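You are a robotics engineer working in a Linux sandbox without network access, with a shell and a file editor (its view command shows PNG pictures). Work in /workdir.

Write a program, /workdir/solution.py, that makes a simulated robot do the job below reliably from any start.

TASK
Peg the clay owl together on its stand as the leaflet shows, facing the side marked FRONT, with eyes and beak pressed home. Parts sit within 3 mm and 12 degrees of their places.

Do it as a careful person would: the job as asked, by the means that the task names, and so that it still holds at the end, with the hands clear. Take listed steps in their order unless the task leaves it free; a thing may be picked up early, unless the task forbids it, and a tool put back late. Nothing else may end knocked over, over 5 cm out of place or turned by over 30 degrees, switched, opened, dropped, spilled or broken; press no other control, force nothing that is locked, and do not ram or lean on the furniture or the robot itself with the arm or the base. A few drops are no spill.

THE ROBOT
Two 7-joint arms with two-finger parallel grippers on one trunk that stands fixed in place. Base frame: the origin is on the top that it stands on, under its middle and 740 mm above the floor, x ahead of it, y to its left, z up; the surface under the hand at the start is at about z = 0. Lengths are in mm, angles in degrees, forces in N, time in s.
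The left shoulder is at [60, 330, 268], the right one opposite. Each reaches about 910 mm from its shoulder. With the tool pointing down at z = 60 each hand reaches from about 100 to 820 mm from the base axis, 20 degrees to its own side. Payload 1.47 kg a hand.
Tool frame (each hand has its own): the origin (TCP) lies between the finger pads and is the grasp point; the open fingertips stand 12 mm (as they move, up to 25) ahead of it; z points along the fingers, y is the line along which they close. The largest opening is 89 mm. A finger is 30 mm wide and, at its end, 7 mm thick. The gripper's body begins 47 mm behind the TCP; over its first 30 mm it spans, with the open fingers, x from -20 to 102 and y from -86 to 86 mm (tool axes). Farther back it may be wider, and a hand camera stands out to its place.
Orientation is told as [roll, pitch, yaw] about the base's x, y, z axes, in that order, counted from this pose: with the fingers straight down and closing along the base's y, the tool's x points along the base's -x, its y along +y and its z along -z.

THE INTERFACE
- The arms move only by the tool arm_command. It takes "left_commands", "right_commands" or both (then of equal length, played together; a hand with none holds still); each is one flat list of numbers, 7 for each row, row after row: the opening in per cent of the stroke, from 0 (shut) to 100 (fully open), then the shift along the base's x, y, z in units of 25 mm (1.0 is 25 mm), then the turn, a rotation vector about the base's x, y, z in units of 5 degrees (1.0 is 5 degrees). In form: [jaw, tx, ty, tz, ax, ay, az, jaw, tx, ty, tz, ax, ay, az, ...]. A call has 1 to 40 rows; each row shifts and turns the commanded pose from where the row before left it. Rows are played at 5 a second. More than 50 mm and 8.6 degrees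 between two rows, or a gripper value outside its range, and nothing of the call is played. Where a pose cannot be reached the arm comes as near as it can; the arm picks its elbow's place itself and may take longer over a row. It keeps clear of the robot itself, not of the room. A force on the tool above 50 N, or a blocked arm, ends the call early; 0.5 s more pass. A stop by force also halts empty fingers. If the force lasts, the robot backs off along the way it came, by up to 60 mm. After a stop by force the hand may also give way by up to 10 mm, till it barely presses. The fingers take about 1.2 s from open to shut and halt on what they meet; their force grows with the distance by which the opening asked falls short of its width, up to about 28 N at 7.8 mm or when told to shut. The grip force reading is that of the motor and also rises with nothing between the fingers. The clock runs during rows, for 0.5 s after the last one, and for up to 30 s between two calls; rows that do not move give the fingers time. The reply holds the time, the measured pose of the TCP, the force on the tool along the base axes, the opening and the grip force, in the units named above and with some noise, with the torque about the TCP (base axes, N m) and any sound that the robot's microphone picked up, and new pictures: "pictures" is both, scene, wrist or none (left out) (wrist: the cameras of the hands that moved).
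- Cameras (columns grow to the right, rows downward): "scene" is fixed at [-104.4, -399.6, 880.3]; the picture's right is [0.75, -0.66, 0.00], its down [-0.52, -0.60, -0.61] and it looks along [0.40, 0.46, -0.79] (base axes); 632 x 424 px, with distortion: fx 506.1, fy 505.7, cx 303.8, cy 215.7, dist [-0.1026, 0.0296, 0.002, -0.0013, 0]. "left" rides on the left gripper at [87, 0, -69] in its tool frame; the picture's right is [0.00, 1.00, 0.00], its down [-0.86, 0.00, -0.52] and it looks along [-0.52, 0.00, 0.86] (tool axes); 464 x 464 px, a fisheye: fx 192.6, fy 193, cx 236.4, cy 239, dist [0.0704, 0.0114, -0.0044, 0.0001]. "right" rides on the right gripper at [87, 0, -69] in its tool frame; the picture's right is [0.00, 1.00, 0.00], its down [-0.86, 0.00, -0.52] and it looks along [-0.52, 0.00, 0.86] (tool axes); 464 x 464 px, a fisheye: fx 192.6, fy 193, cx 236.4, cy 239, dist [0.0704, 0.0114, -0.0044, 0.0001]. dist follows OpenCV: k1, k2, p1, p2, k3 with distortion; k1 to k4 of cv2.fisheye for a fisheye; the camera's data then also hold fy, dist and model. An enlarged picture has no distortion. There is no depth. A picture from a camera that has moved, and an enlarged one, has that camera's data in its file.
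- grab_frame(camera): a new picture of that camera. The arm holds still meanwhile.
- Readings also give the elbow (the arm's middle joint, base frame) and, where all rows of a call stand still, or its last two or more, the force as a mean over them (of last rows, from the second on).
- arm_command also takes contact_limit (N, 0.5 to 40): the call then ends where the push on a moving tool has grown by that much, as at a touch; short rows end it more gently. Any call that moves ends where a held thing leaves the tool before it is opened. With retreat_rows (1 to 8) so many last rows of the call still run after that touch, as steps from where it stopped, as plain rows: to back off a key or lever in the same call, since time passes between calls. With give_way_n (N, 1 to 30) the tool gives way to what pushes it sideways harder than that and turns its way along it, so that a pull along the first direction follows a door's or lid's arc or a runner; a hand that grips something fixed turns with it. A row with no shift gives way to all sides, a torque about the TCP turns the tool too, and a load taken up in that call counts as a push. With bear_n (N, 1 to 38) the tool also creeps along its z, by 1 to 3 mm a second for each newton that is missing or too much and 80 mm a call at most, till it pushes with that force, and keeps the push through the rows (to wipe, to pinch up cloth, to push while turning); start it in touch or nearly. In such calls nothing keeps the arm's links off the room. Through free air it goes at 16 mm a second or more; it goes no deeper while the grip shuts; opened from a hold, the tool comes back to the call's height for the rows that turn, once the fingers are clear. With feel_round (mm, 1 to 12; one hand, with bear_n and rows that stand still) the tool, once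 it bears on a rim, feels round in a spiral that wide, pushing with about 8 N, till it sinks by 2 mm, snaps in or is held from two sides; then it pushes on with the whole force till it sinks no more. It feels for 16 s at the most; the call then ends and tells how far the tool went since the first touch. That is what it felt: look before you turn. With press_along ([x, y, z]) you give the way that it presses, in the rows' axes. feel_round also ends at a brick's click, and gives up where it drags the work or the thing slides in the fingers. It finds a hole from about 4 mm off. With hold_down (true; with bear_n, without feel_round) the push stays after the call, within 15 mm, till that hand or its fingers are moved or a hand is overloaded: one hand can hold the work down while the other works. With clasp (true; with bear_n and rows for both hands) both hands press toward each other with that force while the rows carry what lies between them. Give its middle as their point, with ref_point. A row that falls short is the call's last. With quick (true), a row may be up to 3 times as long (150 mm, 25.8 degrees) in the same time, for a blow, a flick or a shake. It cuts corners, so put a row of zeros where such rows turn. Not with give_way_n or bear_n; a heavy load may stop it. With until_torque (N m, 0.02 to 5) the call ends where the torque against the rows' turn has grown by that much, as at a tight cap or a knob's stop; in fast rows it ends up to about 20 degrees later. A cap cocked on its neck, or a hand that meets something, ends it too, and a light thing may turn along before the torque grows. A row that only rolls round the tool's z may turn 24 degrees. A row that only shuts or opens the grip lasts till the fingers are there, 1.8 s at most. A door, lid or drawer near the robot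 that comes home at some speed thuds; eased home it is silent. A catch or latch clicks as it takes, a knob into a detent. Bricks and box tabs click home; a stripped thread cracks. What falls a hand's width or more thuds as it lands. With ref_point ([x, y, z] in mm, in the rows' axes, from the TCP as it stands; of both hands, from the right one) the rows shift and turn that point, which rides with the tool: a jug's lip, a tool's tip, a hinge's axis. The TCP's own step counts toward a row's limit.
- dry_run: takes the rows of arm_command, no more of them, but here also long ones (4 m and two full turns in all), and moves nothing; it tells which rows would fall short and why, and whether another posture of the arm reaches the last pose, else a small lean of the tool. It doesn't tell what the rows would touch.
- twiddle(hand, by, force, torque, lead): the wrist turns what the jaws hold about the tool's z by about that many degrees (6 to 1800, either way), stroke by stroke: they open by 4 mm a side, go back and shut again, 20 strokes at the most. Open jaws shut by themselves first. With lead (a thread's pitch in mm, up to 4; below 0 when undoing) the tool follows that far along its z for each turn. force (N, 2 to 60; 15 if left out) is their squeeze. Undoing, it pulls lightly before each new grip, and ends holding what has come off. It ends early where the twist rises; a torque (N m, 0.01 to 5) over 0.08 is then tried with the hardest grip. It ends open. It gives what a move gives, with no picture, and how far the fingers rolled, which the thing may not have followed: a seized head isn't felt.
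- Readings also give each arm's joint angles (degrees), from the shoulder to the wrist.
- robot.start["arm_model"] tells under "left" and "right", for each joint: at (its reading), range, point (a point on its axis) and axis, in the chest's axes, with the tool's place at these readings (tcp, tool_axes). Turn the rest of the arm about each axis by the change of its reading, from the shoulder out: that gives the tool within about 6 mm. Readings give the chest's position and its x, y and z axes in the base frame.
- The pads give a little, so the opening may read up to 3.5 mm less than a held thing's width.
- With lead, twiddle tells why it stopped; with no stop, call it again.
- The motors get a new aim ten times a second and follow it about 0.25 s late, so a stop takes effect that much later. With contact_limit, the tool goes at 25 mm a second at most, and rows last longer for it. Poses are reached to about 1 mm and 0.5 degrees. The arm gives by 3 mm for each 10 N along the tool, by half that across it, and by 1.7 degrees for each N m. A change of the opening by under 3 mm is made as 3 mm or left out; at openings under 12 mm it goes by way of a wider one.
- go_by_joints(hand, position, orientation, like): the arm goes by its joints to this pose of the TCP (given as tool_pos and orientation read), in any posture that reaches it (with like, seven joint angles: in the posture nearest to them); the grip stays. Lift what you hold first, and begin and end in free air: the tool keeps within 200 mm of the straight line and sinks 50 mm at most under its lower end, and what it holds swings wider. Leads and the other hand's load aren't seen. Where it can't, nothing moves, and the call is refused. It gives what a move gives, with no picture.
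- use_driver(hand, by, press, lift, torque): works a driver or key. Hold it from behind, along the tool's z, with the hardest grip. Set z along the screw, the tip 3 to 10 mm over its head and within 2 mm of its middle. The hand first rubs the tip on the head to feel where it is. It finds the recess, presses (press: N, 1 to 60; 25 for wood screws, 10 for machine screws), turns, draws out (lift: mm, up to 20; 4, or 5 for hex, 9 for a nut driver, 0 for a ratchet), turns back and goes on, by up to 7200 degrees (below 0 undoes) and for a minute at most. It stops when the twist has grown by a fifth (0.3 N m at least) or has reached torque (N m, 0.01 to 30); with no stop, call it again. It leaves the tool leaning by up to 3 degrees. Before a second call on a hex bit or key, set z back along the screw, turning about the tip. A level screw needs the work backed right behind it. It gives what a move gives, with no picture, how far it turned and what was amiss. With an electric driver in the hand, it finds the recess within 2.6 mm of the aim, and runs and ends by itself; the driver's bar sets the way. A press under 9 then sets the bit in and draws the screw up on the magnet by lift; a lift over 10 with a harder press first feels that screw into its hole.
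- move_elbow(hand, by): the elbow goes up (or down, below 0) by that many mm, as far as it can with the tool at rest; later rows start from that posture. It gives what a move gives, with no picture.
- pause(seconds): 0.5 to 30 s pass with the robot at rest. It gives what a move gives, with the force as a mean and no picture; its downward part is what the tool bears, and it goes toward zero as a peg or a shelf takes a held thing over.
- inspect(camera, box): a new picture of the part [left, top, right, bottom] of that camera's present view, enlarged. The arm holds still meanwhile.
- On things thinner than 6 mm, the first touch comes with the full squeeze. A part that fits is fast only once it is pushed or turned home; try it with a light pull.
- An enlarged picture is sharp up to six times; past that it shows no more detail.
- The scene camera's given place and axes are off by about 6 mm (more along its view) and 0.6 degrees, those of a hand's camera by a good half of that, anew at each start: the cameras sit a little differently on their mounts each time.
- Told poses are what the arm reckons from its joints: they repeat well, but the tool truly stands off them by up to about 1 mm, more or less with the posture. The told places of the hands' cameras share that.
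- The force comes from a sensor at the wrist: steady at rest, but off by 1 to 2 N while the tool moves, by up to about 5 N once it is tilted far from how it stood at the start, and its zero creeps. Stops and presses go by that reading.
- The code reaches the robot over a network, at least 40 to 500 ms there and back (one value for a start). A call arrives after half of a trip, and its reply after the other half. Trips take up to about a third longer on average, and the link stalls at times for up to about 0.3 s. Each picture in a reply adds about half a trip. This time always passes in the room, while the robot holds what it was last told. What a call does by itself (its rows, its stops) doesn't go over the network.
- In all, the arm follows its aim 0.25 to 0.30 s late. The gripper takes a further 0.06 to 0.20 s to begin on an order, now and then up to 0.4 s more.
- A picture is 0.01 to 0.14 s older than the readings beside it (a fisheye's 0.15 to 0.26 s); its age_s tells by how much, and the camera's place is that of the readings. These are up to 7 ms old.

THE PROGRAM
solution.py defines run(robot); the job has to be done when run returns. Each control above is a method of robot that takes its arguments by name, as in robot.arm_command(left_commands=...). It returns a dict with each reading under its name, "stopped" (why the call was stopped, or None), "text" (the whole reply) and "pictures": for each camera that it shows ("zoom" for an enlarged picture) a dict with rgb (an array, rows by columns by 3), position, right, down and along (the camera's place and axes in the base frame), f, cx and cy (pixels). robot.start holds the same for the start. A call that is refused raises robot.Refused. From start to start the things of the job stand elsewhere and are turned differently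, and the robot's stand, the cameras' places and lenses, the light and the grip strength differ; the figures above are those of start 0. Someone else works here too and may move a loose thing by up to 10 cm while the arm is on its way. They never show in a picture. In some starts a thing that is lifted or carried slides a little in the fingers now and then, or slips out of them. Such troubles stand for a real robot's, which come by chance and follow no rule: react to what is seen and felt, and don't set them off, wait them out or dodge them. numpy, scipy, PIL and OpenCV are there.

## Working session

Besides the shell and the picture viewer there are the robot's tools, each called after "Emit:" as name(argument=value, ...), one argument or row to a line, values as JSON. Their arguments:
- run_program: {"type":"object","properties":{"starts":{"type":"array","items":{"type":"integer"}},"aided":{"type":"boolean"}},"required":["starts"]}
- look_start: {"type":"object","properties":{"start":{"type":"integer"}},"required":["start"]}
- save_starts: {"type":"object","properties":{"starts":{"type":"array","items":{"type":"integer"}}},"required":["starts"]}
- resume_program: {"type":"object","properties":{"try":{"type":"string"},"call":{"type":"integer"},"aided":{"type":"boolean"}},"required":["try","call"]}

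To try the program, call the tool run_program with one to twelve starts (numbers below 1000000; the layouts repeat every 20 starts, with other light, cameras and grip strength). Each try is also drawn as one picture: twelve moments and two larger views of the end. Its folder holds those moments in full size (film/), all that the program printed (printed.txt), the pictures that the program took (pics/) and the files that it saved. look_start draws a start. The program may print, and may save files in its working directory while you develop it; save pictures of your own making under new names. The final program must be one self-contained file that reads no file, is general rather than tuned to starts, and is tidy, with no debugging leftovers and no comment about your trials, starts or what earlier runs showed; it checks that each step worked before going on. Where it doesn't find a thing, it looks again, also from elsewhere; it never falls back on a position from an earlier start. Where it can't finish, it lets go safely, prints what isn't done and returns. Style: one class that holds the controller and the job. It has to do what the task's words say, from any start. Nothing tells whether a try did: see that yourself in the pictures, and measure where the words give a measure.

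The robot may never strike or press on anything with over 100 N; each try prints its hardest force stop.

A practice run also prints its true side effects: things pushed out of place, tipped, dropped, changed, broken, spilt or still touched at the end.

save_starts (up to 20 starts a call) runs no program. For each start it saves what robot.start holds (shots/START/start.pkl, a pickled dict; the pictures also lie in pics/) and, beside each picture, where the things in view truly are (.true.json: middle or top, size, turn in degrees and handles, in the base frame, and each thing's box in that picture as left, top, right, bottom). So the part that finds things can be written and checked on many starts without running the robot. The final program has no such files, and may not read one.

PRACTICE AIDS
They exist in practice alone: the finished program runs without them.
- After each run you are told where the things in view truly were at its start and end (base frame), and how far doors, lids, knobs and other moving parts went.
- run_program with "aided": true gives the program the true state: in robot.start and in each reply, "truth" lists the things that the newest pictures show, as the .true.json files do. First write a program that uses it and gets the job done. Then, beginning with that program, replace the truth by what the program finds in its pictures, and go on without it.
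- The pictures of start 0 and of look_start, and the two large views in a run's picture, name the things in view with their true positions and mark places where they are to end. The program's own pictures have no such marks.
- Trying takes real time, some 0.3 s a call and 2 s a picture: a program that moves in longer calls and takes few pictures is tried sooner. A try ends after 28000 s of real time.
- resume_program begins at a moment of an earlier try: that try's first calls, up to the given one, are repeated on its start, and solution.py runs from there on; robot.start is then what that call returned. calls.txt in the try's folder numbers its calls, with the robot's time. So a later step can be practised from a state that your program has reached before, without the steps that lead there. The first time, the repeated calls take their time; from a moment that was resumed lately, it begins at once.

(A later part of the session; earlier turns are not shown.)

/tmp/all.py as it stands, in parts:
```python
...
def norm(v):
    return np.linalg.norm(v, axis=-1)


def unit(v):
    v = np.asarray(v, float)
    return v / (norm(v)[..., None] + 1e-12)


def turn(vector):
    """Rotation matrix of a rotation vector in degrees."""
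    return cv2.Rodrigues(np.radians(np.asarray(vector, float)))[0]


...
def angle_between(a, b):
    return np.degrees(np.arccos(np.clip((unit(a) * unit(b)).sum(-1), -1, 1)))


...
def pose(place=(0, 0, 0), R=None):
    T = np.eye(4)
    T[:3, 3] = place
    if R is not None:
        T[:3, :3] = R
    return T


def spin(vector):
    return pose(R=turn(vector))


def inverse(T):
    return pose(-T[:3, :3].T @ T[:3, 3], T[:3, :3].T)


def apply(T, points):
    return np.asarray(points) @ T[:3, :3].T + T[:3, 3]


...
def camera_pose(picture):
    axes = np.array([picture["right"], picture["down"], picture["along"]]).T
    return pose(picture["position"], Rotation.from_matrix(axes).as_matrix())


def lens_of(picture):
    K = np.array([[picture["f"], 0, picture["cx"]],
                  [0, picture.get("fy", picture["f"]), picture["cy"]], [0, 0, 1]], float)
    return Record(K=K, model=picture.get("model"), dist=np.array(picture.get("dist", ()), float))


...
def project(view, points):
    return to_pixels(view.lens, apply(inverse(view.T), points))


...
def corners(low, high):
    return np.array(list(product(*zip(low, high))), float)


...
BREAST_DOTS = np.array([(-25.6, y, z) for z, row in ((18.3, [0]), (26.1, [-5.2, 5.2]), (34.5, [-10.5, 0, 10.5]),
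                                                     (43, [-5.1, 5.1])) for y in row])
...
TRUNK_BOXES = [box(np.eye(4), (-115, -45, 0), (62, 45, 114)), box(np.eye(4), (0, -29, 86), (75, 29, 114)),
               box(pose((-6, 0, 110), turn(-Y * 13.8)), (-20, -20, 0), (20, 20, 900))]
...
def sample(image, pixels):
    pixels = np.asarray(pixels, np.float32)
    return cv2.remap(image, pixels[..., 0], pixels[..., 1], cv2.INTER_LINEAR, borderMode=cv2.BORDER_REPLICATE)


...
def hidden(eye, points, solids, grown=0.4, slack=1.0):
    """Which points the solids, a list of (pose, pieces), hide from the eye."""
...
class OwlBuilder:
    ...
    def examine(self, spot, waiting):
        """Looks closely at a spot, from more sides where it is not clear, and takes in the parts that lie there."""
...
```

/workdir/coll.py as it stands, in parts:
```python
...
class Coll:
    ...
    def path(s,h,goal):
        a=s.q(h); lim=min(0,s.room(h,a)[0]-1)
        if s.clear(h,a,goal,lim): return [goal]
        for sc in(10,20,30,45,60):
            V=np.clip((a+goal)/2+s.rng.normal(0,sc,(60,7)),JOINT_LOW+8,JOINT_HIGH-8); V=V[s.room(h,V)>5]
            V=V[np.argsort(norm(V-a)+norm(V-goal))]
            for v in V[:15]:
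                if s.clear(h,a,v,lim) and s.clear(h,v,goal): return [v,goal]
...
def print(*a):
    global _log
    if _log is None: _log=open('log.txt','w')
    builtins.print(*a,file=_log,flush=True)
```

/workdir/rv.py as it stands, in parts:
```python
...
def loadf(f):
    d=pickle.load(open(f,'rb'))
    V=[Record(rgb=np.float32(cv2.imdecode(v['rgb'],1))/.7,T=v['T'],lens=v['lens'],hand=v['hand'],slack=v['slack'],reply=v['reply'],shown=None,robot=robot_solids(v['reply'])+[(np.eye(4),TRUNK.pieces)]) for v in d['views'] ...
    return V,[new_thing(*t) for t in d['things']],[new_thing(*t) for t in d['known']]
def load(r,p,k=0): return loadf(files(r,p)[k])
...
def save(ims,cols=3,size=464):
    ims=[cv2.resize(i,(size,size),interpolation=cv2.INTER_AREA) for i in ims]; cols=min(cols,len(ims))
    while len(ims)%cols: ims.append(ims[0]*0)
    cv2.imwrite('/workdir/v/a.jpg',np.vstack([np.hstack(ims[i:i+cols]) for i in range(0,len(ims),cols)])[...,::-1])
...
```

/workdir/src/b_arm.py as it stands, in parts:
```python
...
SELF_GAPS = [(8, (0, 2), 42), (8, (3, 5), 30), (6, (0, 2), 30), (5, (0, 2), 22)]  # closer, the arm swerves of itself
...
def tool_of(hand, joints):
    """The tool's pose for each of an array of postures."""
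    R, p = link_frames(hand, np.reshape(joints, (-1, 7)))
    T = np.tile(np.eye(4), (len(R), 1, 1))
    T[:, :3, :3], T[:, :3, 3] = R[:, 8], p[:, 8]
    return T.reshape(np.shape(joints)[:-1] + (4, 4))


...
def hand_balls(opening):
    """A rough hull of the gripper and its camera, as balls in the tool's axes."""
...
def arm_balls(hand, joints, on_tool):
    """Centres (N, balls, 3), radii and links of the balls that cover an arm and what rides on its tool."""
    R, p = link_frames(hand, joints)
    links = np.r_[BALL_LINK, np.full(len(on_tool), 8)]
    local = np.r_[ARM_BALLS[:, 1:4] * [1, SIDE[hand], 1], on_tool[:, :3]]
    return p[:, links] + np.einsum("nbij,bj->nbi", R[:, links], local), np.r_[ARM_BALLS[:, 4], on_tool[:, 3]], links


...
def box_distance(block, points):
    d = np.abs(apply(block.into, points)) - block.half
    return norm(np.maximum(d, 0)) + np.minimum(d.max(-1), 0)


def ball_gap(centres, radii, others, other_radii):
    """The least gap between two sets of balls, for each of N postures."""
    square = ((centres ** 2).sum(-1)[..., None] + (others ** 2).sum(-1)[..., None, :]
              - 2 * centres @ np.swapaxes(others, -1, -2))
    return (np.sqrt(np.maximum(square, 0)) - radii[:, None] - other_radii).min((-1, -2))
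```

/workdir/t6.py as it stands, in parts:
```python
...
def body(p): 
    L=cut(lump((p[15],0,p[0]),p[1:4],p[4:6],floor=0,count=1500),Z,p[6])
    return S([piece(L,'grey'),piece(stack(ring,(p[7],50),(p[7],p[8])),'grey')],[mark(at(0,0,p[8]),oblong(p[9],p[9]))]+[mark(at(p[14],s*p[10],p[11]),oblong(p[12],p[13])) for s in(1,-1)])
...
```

View /workdir/v/a.jpg

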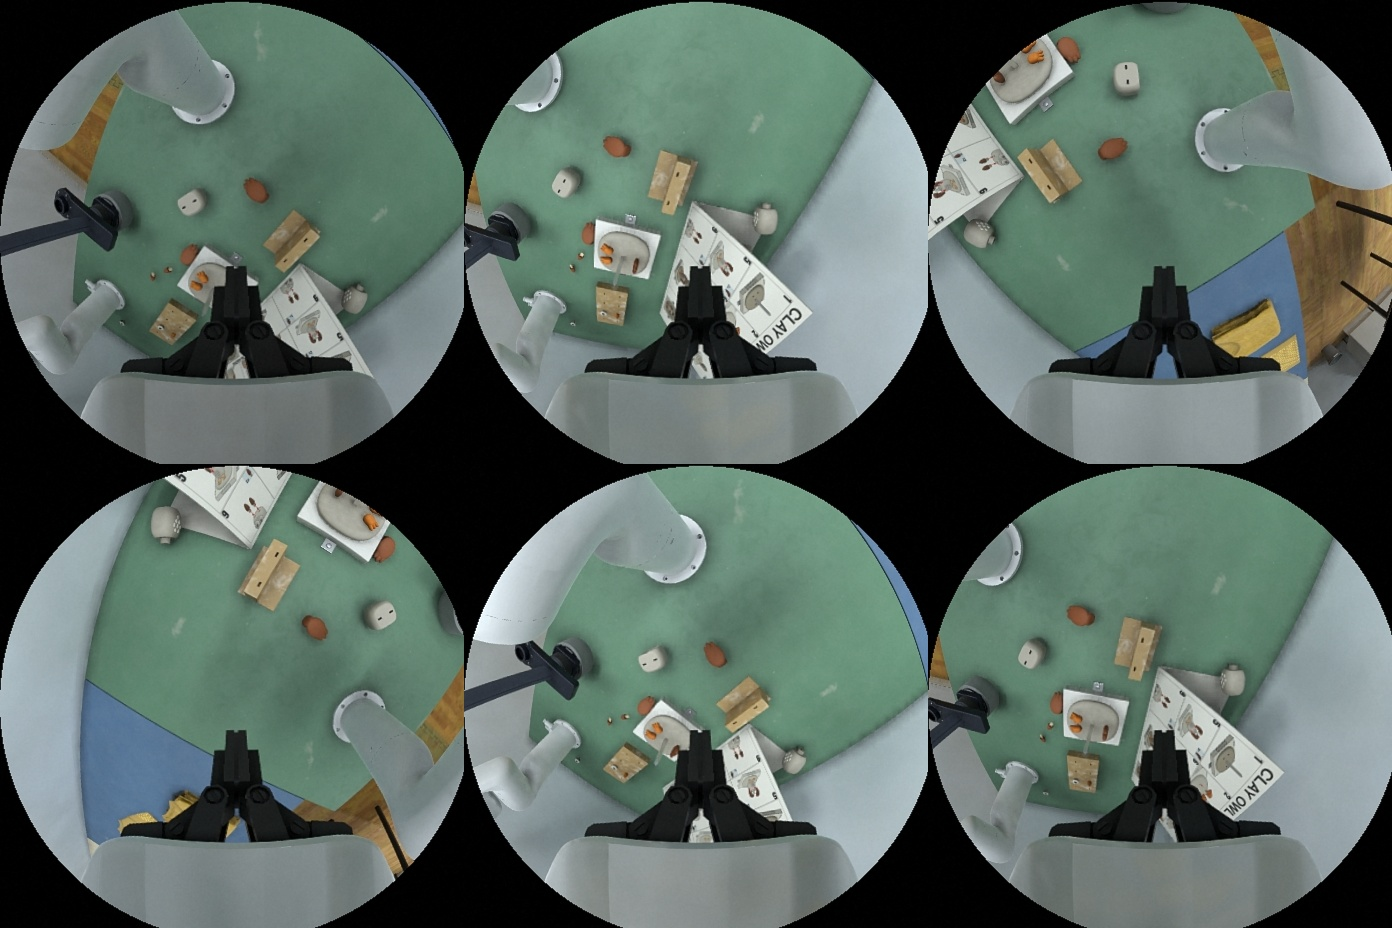

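```bash
cd /workdir && python3 - <<'E'
from rv import *
# find wide pictures in which the camera is beside/behind the leaflet
res=[]
for d in sorted(glob.glob('runs/02[567]_*')):
    try: st=pickle.load(open(d+'/state0.pkl','rb'))
    except Exception: continue
    L=[T for k,T,_,_ in st['things'] if k=='leaflet']
    if not L: continue
    for f in glob.glob(d+'/pics/*.json'):
        if 'true' in f or 'scene' in f: continue
        j=json.load(open(f))
        if 'position' not in j: continue
        p=apply(inverse(L[0]),np.array(j['position'],float))
        c=apply(L[0],(120,0,60))-j['position']
        a=angle_between(c,np.array(j['along']))
        behind=p[0]*np.cos(np.radians(28))-p[2]*np.sin(np.radians(28))
        if a<65 and 'zoom' not in f: res.append((behind/max(abs(p[1])-210,1),f,p.round(),round(a)))
res.sort(key=lambda r:-r[0]); print(*res[:6],sep='\n'); print(j.keys())
E
```

```text
(0.12499355816176698, 'runs/026_start213/pics/208_left.json', array([105., 493., 122.]), 47)
(-0.13448697186031075, 'runs/025_start105/pics/216_right.json', array([  30., -432.,  121.]), 63)
(-0.18536381849795244, 'runs/026_start212/pics/209_right.json', array([   5., -532.,  136.]), 27)
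(-0.20332128476091063, 'runs/026_start203/pics/450_left.json', array([ 63., 677., 321.]), 61)
(-0.2456357635073031, 'runs/026_start213/pics/109_left.json', array([120., 514., 384.]), 62)
(-0.2825102381486796, 'runs/027_start310/pics/746_right.json', array([ 130., -443.,  385.]), 31)
dict_keys(['position', 'right', 'down', 'along', 'f', 'cx', 'cy', 'age_s'])
```

```bash
cd /workdir && cat > t2.py <<'E'
from rv import *
fs=['runs/026_start213/pics/208_left','runs/026_start212/pics/209_right','runs/027_start310/pics/746_right','runs/026_start203/pics/450_left']
ims=[]
def lines(im,v,T,P,col):
    for i in range(8):
        for j in range(i):
            if bin(i^j).count('1')==1:
                u=project(v,apply(T,np.linspace(P[i],P[j],30)))*3+1
                for p in u: cv2.circle(im,tuple(p.round().astype(int)),1,col,-1)
for f in fs:
    j=json.load(open(f+'.json')); st=pickle.load(open(f.split('/pics')[0]+'/state0.pkl','rb'))
    L=[T for k,T,_,_ in st['things'] if k=='leaflet'][0]
    im=cv2.resize(cv2.imread(f+'.png')[...,::-1],None,fx=3,fy=3,interpolation=cv2.INTER_CUBIC)
    v=Record(T=camera_pose(j),lens=lens_of(dict(j,rgb=im)))
    lines(im,v,L,corners((6,-210,0),(193,210,3)),(255,0,0))
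    lines(im,v,L,apply(pose((0, 0, 2), turn(Y * 28)), corners((0, -210, 0), (4, 210, 298))),(0,255,255))
    side=np.sign(apply(inverse(L),v.T[:3,3])[1])
    c=np.clip(project(v,apply(L,(90,190*side,100)))*3,300,1392-300).astype(int)
    ims.append(im[c[1]-300:c[1]+300,c[0]-300:c[0]+300])
save(ims,2,600)
E
python3 t2.py
```

```text
(no output)
```

View /workdir/v/a.jpg

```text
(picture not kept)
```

```bash
cd /workdir && cat >> t2.py <<'E'
from scipy.optimize import least_squares
for f,px in zip(fs,[(485,105),(215,160),(183,270),(305,275)]):
    j=json.load(open(f+'.json')); st=pickle.load(open(f.split('/pics')[0]+'/state0.pkl','rb'))
    L=[T for k,T,_,_ in st['things'] if k=='leaflet'][0]
    v=Record(T=camera_pose(j),lens=lens_of(dict(j,rgb=im)))
    side=np.sign(apply(inverse(L),v.T[:3,3])[1])
    c=np.clip(project(v,apply(L,(90,190*side,100)))*3,300,1392-300).astype(int)
    u=(c-300+px-1)/3
    print(least_squares(lambda p:project(v,apply(L,(*p,3)))-u,(150,150*side)).x.round())
q=np.array([[71.2,-46.0,14.3,97.8,23.5,51.0,-108.2],[69.3, -45.5, 14.2, 97.6, 23.5, 51.8, -104.7],[72.3, -45.9, 13.7, 98.3, 25.4, 51.1, -106.5]])
c,r,l=arm_balls('right',q,hand_balls(88.8))
print(tool_of('right',q)[0].round(2))
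for B in TRUNK_BOXES:
    d=box_distance(B,c)-r; k=d.argmin(1); print(d.min(1),l[k],c[0,k[0]])
c2,r2,l2=arm_balls('left',[28.4,15.8,16.5,97.8,8.2,76.2,21.8],hand_balls(0))
print(ball_gap(c,r,c2[0],r2))
for link,(a,b_),g in SELF_GAPS:
    A,Bb=l==link,(a<=l)&(l<=b_); print(link,a,b_,g,ball_gap(c[:,A],r[A],c[:,Bb],r[Bb]))
E
python3 t2.py; sed -n 136,158p runs/027_start319/calls.txt | tr '\n' ';'; grep SHORT runs/027_start319/log.txt | sed -E 's/.*right_joint angles: //; s/right hand out of reach, approached as far as the arm can//' | cut -c1-150; sed -n 1,60p src/b_arm.py
```

```text
[177. 121.]
[ 175. -153.]
[ 179. -128.]
[180. 130.]
[[ -0.97  -0.19  -0.13 -43.81]
 [ -0.17   0.21   0.96  -4.75]
 [ -0.16   0.96  -0.24 787.3 ]
 [  0.     0.     0.     1.  ]]
[237. 237. 237.] [0 0 0] [  60. -330.   18.]
[253. 253. 253.] [0 0 0] [  60. -330.   93.]
[54.44 48.87 55.74] [8 8 8] [-123.45  -95.24  791.3 ]
[321.53 310.19 324.7 ]
8 0 2 42 [433.61 430.98 432.07]
8 3 5 30 [69.92 70.2  70.05]
6 0 2 30 [338.74 339.09 337.44]
5 0 2 22 [219.42 219.67 218.8 ]
136 325.1 s inspect;137 343.8 s arm_command;138 351.3 s arm_command;139 354.1 s arm_command;140 355.2 s arm_command;141 356.2 s arm_command;142 357.4 s arm_command;143 358.7 s arm_command;144 359.9 s arm_command;145 361.1 s arm_command;146 362.2 s arm_command;147 363.5 s arm_command;148 364.6 s arm_command;149 365.7 s arm_command;150 366.8 s arm_command;151 368.6 s arm_command;152 371.6 s arm_command;153 373.4 s arm_command;154 375.1 s arm_command;155 376.4 s arm_command;156 378.8 s arm_command;157 386.9 s arm_command;158 387.2 s dry_run;[71.2, -46.0, 14.3, 97.8, 23.5, 51.0, -108.2]', ": row 10 (row 10: the arm would meet the robot's body; short by 17.0 mm and 3.0 degrees)"]
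[71.3, -46.1, 14.2, 98.0, 23.5, 50.9, -108.3]', ": row 1 (row 1: the arm would meet the robot's body; short by 32.0 mm and 6.0 degrees)"]
[71.3, -46.2, 14.3, 98.1, 23.7, 50.6, -108.0]', ": row 1 (row 1: the arm would meet the robot's body; short by 30.0 mm and 6.0 degrees)"]
[71.3, -46.2, 14.3, 98.1, 23.7, 50.6, -108.0]', ": row 1 (row 1: the arm would meet the robot's body; short by 31.0 mm and 6.0 degrees)"]
[69.3, -45.7, 14.4, 98.0, 23.5, 51.2, -104.9]', ": row 1 (row 1: the arm would meet the robot's body; short by 5.0 mm and 1.0 degrees)"]
[69.3, -45.7, 14.5, 98.0, 23.5, 51.2, -104.9]', ": row 1 (row 1: the arm would meet the robot's body; short by 19.0 mm and 6.0 degrees)"]
[69.3, -45.7, 14.5, 98.0, 23.5, 51.2, -104.9]', ": row 1 (row 1: the arm would meet the robot's body; short by 16.0 mm and 6.0 degrees)"]
[69.3, -45.7, 14.5, 98.0, 23.5, 51.2, -104.9]', ": row 1 (row 1: the arm would meet the robot's body; short by 19.0 mm and 6.0 degrees)"]
[69.3, -45.7, 14.5, 98.0, 23.5, 51.2, -104.9]', ": row 1 (row 1: the arm would meet the robot's body; short by 38.0 mm and 3.0 degrees)"]
[69.3, -45.7, 14.5, 98.0, 23.5, 51.2, -104.9]', ": row 1 (row 1: the arm would meet the robot's body; short by 38.0 mm and 3.0 degrees)"]
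[69.3, -45.7, 14.5, 98.0, 23.5, 51.2, -104.9]', ": row 1 (row 1: the arm would meet the robot's body; short by 38.0 mm and 3.0 degrees)"]
[69.3, -45.7, 14.5, 98.0, 23.5, 51.2, -104.9]', ": row 1 (row 1: the arm would meet the robot's body; short by 35.0 mm and 6.0 degrees)"]
[69.3, -45.5, 14.2, 97.6, 23.5, 51.8, -104.7]', ": row 1 (row 1: the arm would meet the robot's body; short by 28.0 mm and 6.0 degrees)"]
[69.3, -45.5, 14.2, 97.6, 23.5, 51.8, -104.7]', ": row 1 (row 1: the arm would meet the robot's body; short by 33.0 mm and 7.0 degrees)"]
[69.3, -45.5, 14.2, 97.6, 23.5, 51.8, -104.7]', ": row 1 (row 1: the arm would meet the robot's body; short by 38.0 mm and 5.0 degrees)"]
[69.3, -45.5, 14.2, 97.6, 23.5, 51.8, -104.7]', ": row 1 (row 1: the arm would meet the robot's body; short by 33.0 mm and 4.0 degrees)"]
[72.3, -45.9, 13.7, 98.3, 25.4, 51.1, -106.5]', ": row 1 (row 1: the arm would meet the robot's body; short by 12.0 mm and 3.0 degrees)"]


# ---------------------------------------------------------------- the arms

# The right arm with all joints at zero, from its shoulder; the left arm is its mirror image.
SIDE = {"left": -1.0, "right": 1.0}
JOINT_POINTS = np.array([[0, 0, 0], [0, 0, 0], [0, 0, 293], [52.5, 0, 293], [-25, 0, 635.5],
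                         [-25, 0, 635.5], [-101, 0, 732.5], [-101, 0, 882.4]])
JOINT_LOW = np.array([-175, -116, -175, -3, -175, -95, -175.0])
JOINT_HIGH = np.array([175, 118, 175, 179, 175, 178, 175.0])
TOOL_AT_ZERO = np.diag([-1.0, -1.0, 1.0])
LINK_SHAPES = {  # link: (radius, centre line)
    0: (48, [(0, 0, -250), (0, 0, -100)]),
    1: (47, [(0, 0, -60), (0, -8, 5), (0, 45, 0)]),
    2: (46, [(0, 85, -3), (0, 85, 100), (0, 0, 115), (0, 0, 170)]),
    3: (44, [(0, 0, 215), (0, 0, 265), (52.5, 5, 293), (52.5, -40, 293)]),
    4: (42, [(52.5, -78, 293), (-22, -80, 385), (-25, 3, 390), (-25, 0, 440)]),
    5: (38, [(-25, 0, 480), (-25, 0, 510), (-25, -68, 565), (-25, -70, 638)]),
    6: (41, [(-25, -30, 635), (-25, 10, 633), (-101, 0, 628), (-101, 0, 720)]),
}
WRIST_BALLS = np.array([[0, 0, -215, 58], [0, 0, -275, 60]])  # in the tool's axes, with room to spare
ARM_GIVE = np.array([0.13, 0.13, 0.28])  # mm for each N
SELF_GAPS = [(8, (0, 2), 42), (8, (3, 5), 30), (6, (0, 2), 30), (5, (0, 2), 22)]  # closer, the arm swerves of itself
MEETING_GAPS = [(8, 6, 30), (6, 8, 30), (6, 6, 42)]  # between the arms, up to these links, while the hands meet


def beads(line, spacing):
    """Points along a line of straight pieces."""
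    line = np.array(line, float)
    out = [line[:1]]
    for a, b in zip(line, line[1:]):
        out.append(np.linspace(a, b, int(np.ceil(norm(b - a) / spacing)) + 1)[1:])
    return np.concatenate(out)


ARM_BALLS = np.array([[link, *(p - JOINT_POINTS[max(link - 1, 0)]), radius]
                      for link, (radius, line) in LINK_SHAPES.items() for p in beads(line, 48)])
BALL_LINK = ARM_BALLS[:, 0].astype(int)


def shoulder(hand):
    return np.array([60, -330 * SIDE[hand], 268])


def axis_turns(axis, angles):
    """Rotation matrices about y (axis 1) or z (axis 2), for an array of angles in radians."""
    c, s = np.cos(angles), np.sin(angles)
    i, j = (2, 0) if axis == 1 else (0, 1)
    R = np.zeros(np.shape(angles) + (3, 3))
    R[..., axis, axis] = 1
    R[..., i, i] = R[..., j, j] = c
    R[..., i, j], R[..., j, i] = -s, s
    return R


def link_frames(hand, joints):
    """Rotations and origins of the base, the seven links and the tool, for N postures."""
    q = np.radians(np.atleast_2d(joints))
    R = np.zeros((len(q), 9, 3, 3))
    p = np.zeros((len(q), 9, 3))
```

```bash
cd /workdir && python3 - <<'E'
from rv import *
for d in sorted(glob.glob('runs/02[567]_*'))[::2]+['runs/027_start319']:
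    f=sorted(glob.glob(d+'/pics/*scene.json'))
    if f: print(d[-3:],json.load(open(f[0]))['position'],end='; ')
q=np.array([[71.2,-46.0,14.3,97.8,23.5,51.0,-108.2]])
c,r,l=arm_balls('right',q,hand_balls(88.8))
print(); print(np.c_[l,c[0],r][l>=4][::2].round())
E
ls runs/005_start1/*.pkl | tr '\n' ' '
```

```text
100 [17.7, 825.4, 545.2]; 102 [-237.7, 291.1, 828.2]; 104 [58.1, 775.0, 758.6]; 107 [63.5, -87.0, 1089.9]; 109 [5.7, -134.4, 1087.8]; 116 [16.9, -85.3, 1110.8]; 201 [97.5, 743.1, 691.3]; 204 [-163.7, -136.1, 1104.4]; 212 [-85.5, -329.1, 861.2]; 216 [-122.2, -84.2, 1063.6]; 303 [-71.6, 36.5, 1033.3]; 311 [-89.0, -140.4, 1036.7]; 317 [-145.4, -409.6, 821.9]; 319 [-427.8, 327.1, 760.7]; 
[[   4.   67. -504.  522.   42.]
 [   4.   58. -483.  598.   42.]
 [   4.   12. -466.  631.   42.]
 [   4.  -26. -438.  641.   42.]
 [   5.  -24. -387.  680.   38.]
 [   5.   10. -337.  710.   38.]
 [   5.   46. -283.  742.   38.]
 [   6.    8. -259.  769.   41.]
 [   6.  -21. -257.  811.   41.]
 [   6.  -17. -205.  837.   41.]
 [   8.  -31. -122.  830.   42.]
 [   8.  -40.  -65.  827.   30.]
 [   8.  -51.  -17.  843.   20.]
 [   8.  -47.    9.  834.   12.]
 [   8.  -28. -100.  791.   38.]
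 [   8.  -25.  -66.  735.   22.]
 [   8.  -42.  -14.  739.   12.]
 [   8.  -78. -121.  806.   20.]
 [   8. -123.  -95.  791.   26.]]
runs/005_start1/body_000_55.pkl runs/005_start1/body_045_25.pkl runs/005_start1/body_090_14.pkl runs/005_start1/body_090_50.pkl runs/005_start1/body_135_25.pkl runs/005_start1/body_180_14.pkl runs/005_start1/body_180_55.pkl runs/005_start1/body_180_88.pkl runs/005_start1/body_225_25.pkl runs/005_start1/body_270_14.pkl runs/005_start1/body_270_50.pkl runs/005_start1/body_315_25.pkl runs/005_start1/eye_045_14.pkl runs/005_start1/eye_090_14.pkl runs/005_start1/eye_090_50.pkl runs/005_start1/eye_135_25.pkl runs/005_start1/eye_180_14.pkl runs/005_start1/eye_180_88.pkl runs/005_start1/grip_-45_60_a.pkl runs/005_start1/grip_-45_60_b.pkl runs/005_start1/grip_-90_0_a.pkl runs/005_start1/grip_-90_0_b.pkl runs/005_start1/grip_0_100_a.pkl runs/005_start1/grip_0_100_b.pkl runs/005_start1/grip_0_25_a.pkl runs/005_start1/grip_0_25_b.pkl runs/005_start1/grip_45_25_a.pkl runs/005_start1/grip_45_25_b.pkl runs/005_start1/grip_90_100_a.pkl runs/005_start1/grip_90_100_b.pkl runs/005_start1/grip_90_25_a.pkl runs/005_start1/grip_90_25_b.pkl runs/005_start1/head_000_60.pkl runs/005_start1/head_090_14.pkl runs/005_start1/head_090_50.pkl runs/005_start1/head_180_55.pkl runs/005_start1/head_180_88.pkl runs/005_start1/head_225_25.pkl runs/005_start1/head_270_50.pkl runs/005_start1/low_000_60.pkl runs/005_start1/low_090_50.pkl runs/005_start1/low_180_55.pkl runs/005_start1/low_180_88.pkl runs/005_start1/low_270_50.pkl runs/005_start1/mast0.pkl runs/005_start1/own_-45_60.pkl runs/005_start1/own_-90_0.pkl runs/005_start1/own_0_100.pkl runs/005_start1/own_0_25.pkl runs/005_start1/own_45_25.pkl runs/005_start1/standL_000_60.pkl runs/005_start1/standL_090_14.pkl runs/005_start1/standL_090_50.pkl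 runs/005_start1/standL_135_25.pkl runs/005_start1/standL_180_55.pkl runs/005_start1/standL_180_88.pkl runs/005_start1/standL_225_25.pkl runs/005_start1/standL_270_50.pkl runs/005_start1/standR_000_60.pkl runs/005_start1/standR_090_14.pkl runs/005_start1/standR_090_50.pkl runs/005_start1/standR_135_25.pkl runs/005_start1/standR_180_55.pkl runs/005_start1/standR_180_88.pkl runs/005_start1/standR_225_25.pkl runs/005_start1/standR_270_50.pkl runs/005_start1/tall_000_60.pkl runs/005_start1/tall_090_14.pkl runs/005_start1/tall_090_50.pkl runs/005_start1/tall_135_25.pkl runs/005_start1/tall_180_55.pkl runs/005_start1/tall_180_88.pkl runs/005_start1/tall_225_25.pkl runs/005_start1/tall_270_50.pkl runs/005_start1/tuft_000_55.pkl runs/005_start1/tuft_045_25.pkl runs/005_start1/tuft_090_14.pkl runs/005_start1/tuft_090_50.pkl runs/005_start1/tuft_180_88.pkl runs/005_start1/tuft_270_14.pkl runs/005_start1/tuft_270_50.pkl runs/005_start1/tuft_315_25.pkl 
```

```bash
cd /workdir && rm -rf old/src_g && cp -r src old/src_g && cat > t3.py <<'E'
from rv import *
def c2(T,view):
    if unit(view.T[:3, 3] - apply(T, BREAST_DOTS[4])) @ -T[:3, 0] < 0.35: return None
    P = BREAST_DOTS[[1, 2, 4, 6, 7]]
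    g=lambda p:sample(view.rgb, project(view, apply(T, p))[None])[0, :, 1]
    d,lo,hi=g(P),g(P+(0.8,0,-6)),g(P+(0.8,0,6))
    hid=hidden(view.T[:3,3],apply(T,P),view.robot).mean()
    return np.median(d/lo),np.median(2*d/(lo+hi)),np.median(d/np.maximum(lo,hi)),hid,unit(view.T[:3, 3] - apply(T, BREAST_DOTS[4])) @ -T[:3, 0]
F,B=[],[]
for d in sorted(glob.glob('runs/02[567]_*')):
    if not os.path.exists(d+'/state0.pkl'): continue
    T0=[T for k,T,_,_ in pickle.load(open(d+'/state0.pkl','rb'))['things'] if k=='body']
    for f in sorted(glob.glob(d+'/dbg/*examine.pkl')+glob.glob(d+'/dbg/*body.pkl')):
        dd=pickle.load(open(f,'rb'))
        if dd['things'][0][0]!='body': continue
        V,T,K=loadf(f); T=T[0].T
        if 'examine' in f:
            if not T0 or norm(T0[0][:3,3]-T[:3,3])>5: continue
            if T0[0][:3,0]@T[:3,0]<0: T=T@spin(Z*180)
        if d.endswith('317'): T=T@spin(Z*180)
        for v in V:
            a,b=c2(T,v),c2(T@spin(Z*180),v)
            if a: F.append((*a,f))
            if b: B.append((*b,f))
print(len(F),len(B))
for k in range(3):
    print('front',[(round(x[k],2),round(x[3],1),round(x[4],1)) for x in sorted(F,key=lambda x:x[k]) if x[3]<.3][:8])
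    print('back',[(round(x[k],2),round(x[3],1),round(x[4],1)) for x in sorted(B,key=lambda x:-x[k])][:8])
print(sum(x[3]>=.3 for x in F),sum(x[3]>=.3 for x in B))
E
python3 t3.py; grep -n "leaflet" src/*.py | cut -c1-150
```

```text
65 111
front [(1.1, 0.0, 0.4), (1.25, 0.0, 0.4), (1.31, 0.0, 0.7), (1.33, 0.0, 0.8), (1.34, 0.0, 0.7), (1.35, 0.0, 0.7), (1.35, 0.0, 0.6), (1.35, 0.0, 0.9)]
back [(1.72, 0.0, 0.7), (1.72, 0.0, 0.4), (1.54, 0.0, 0.4), (1.54, 0.0, 0.4), (1.49, 0.0, 0.5), (1.46, 0.0, 0.5), (1.45, 0.0, 0.5), (1.44, 0.0, 0.4)]
front [(1.13, 0.0, 0.4), (1.16, 0.0, 0.7), (1.21, 0.0, 0.7), (1.27, 0.0, 0.5), (1.28, 0.0, 0.4), (1.3, 0.0, 0.4), (1.3, 0.0, 0.7), (1.31, 0.0, 0.5)]
back [(1.07, 0.0, 0.7), (1.05, 0.0, 0.7), (1.05, 0.0, 0.7), (1.05, 0.0, 0.7), (1.05, 0.0, 0.7), (1.04, 0.0, 0.7), (1.04, 0.0, 0.7), (1.04, 0.0, 0.9)]
front [(1.07, 0.0, 0.7), (1.1, 0.0, 0.4), (1.17, 0.0, 0.5), (1.17, 0.0, 0.4), (1.17, 0.0, 0.7), (1.19, 0.0, 0.4), (1.2, 0.0, 0.5), (1.21, 0.0, 0.8)]
back [(1.0, 0.0, 0.7), (1.0, 0.0, 0.6), (1.0, 0.0, 0.7), (1.0, 0.0, 0.6), (1.0, 0.0, 0.4), (0.99, 0.0, 0.6), (0.99, 0.0, 0.4), (0.99, 0.0, 0.7)]
0 0
src/d_shapes.py:70:    "leaflet": solid([piece(apply(pose((0, 0, 2), turn(Y * 28)), corners((0, -210, 0), (4, 210, 298))), "grey"),
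src/d_shapes.py:84:# The leaflet's order.  Each part slides so far along its seat's z onto the thing that carries it.
src/f_finding.py:9:    "leaflet": (0, 18, (36, 420), range(-30, 31, 2)),
src/f_finding.py:146:        if kind == "leaflet":
src/f_finding.py:173:        alike = as_solids(t for t in known if t.shape.colour in colours or t.kind == "leaflet")
src/h_builder.py:106:            if thing.kind == "leaflet":
src/h_builder.py:352:        """Finds the walls, the stand, the leaflet and the peg blocks, as far as they are not known."""
src/h_builder.py:582:                self.forget(self.named("leaflet"))
src/i_handling.py:695:        """Goes through the leaflet's steps, as far as they are not done; tells whether the owl is whole."""
```

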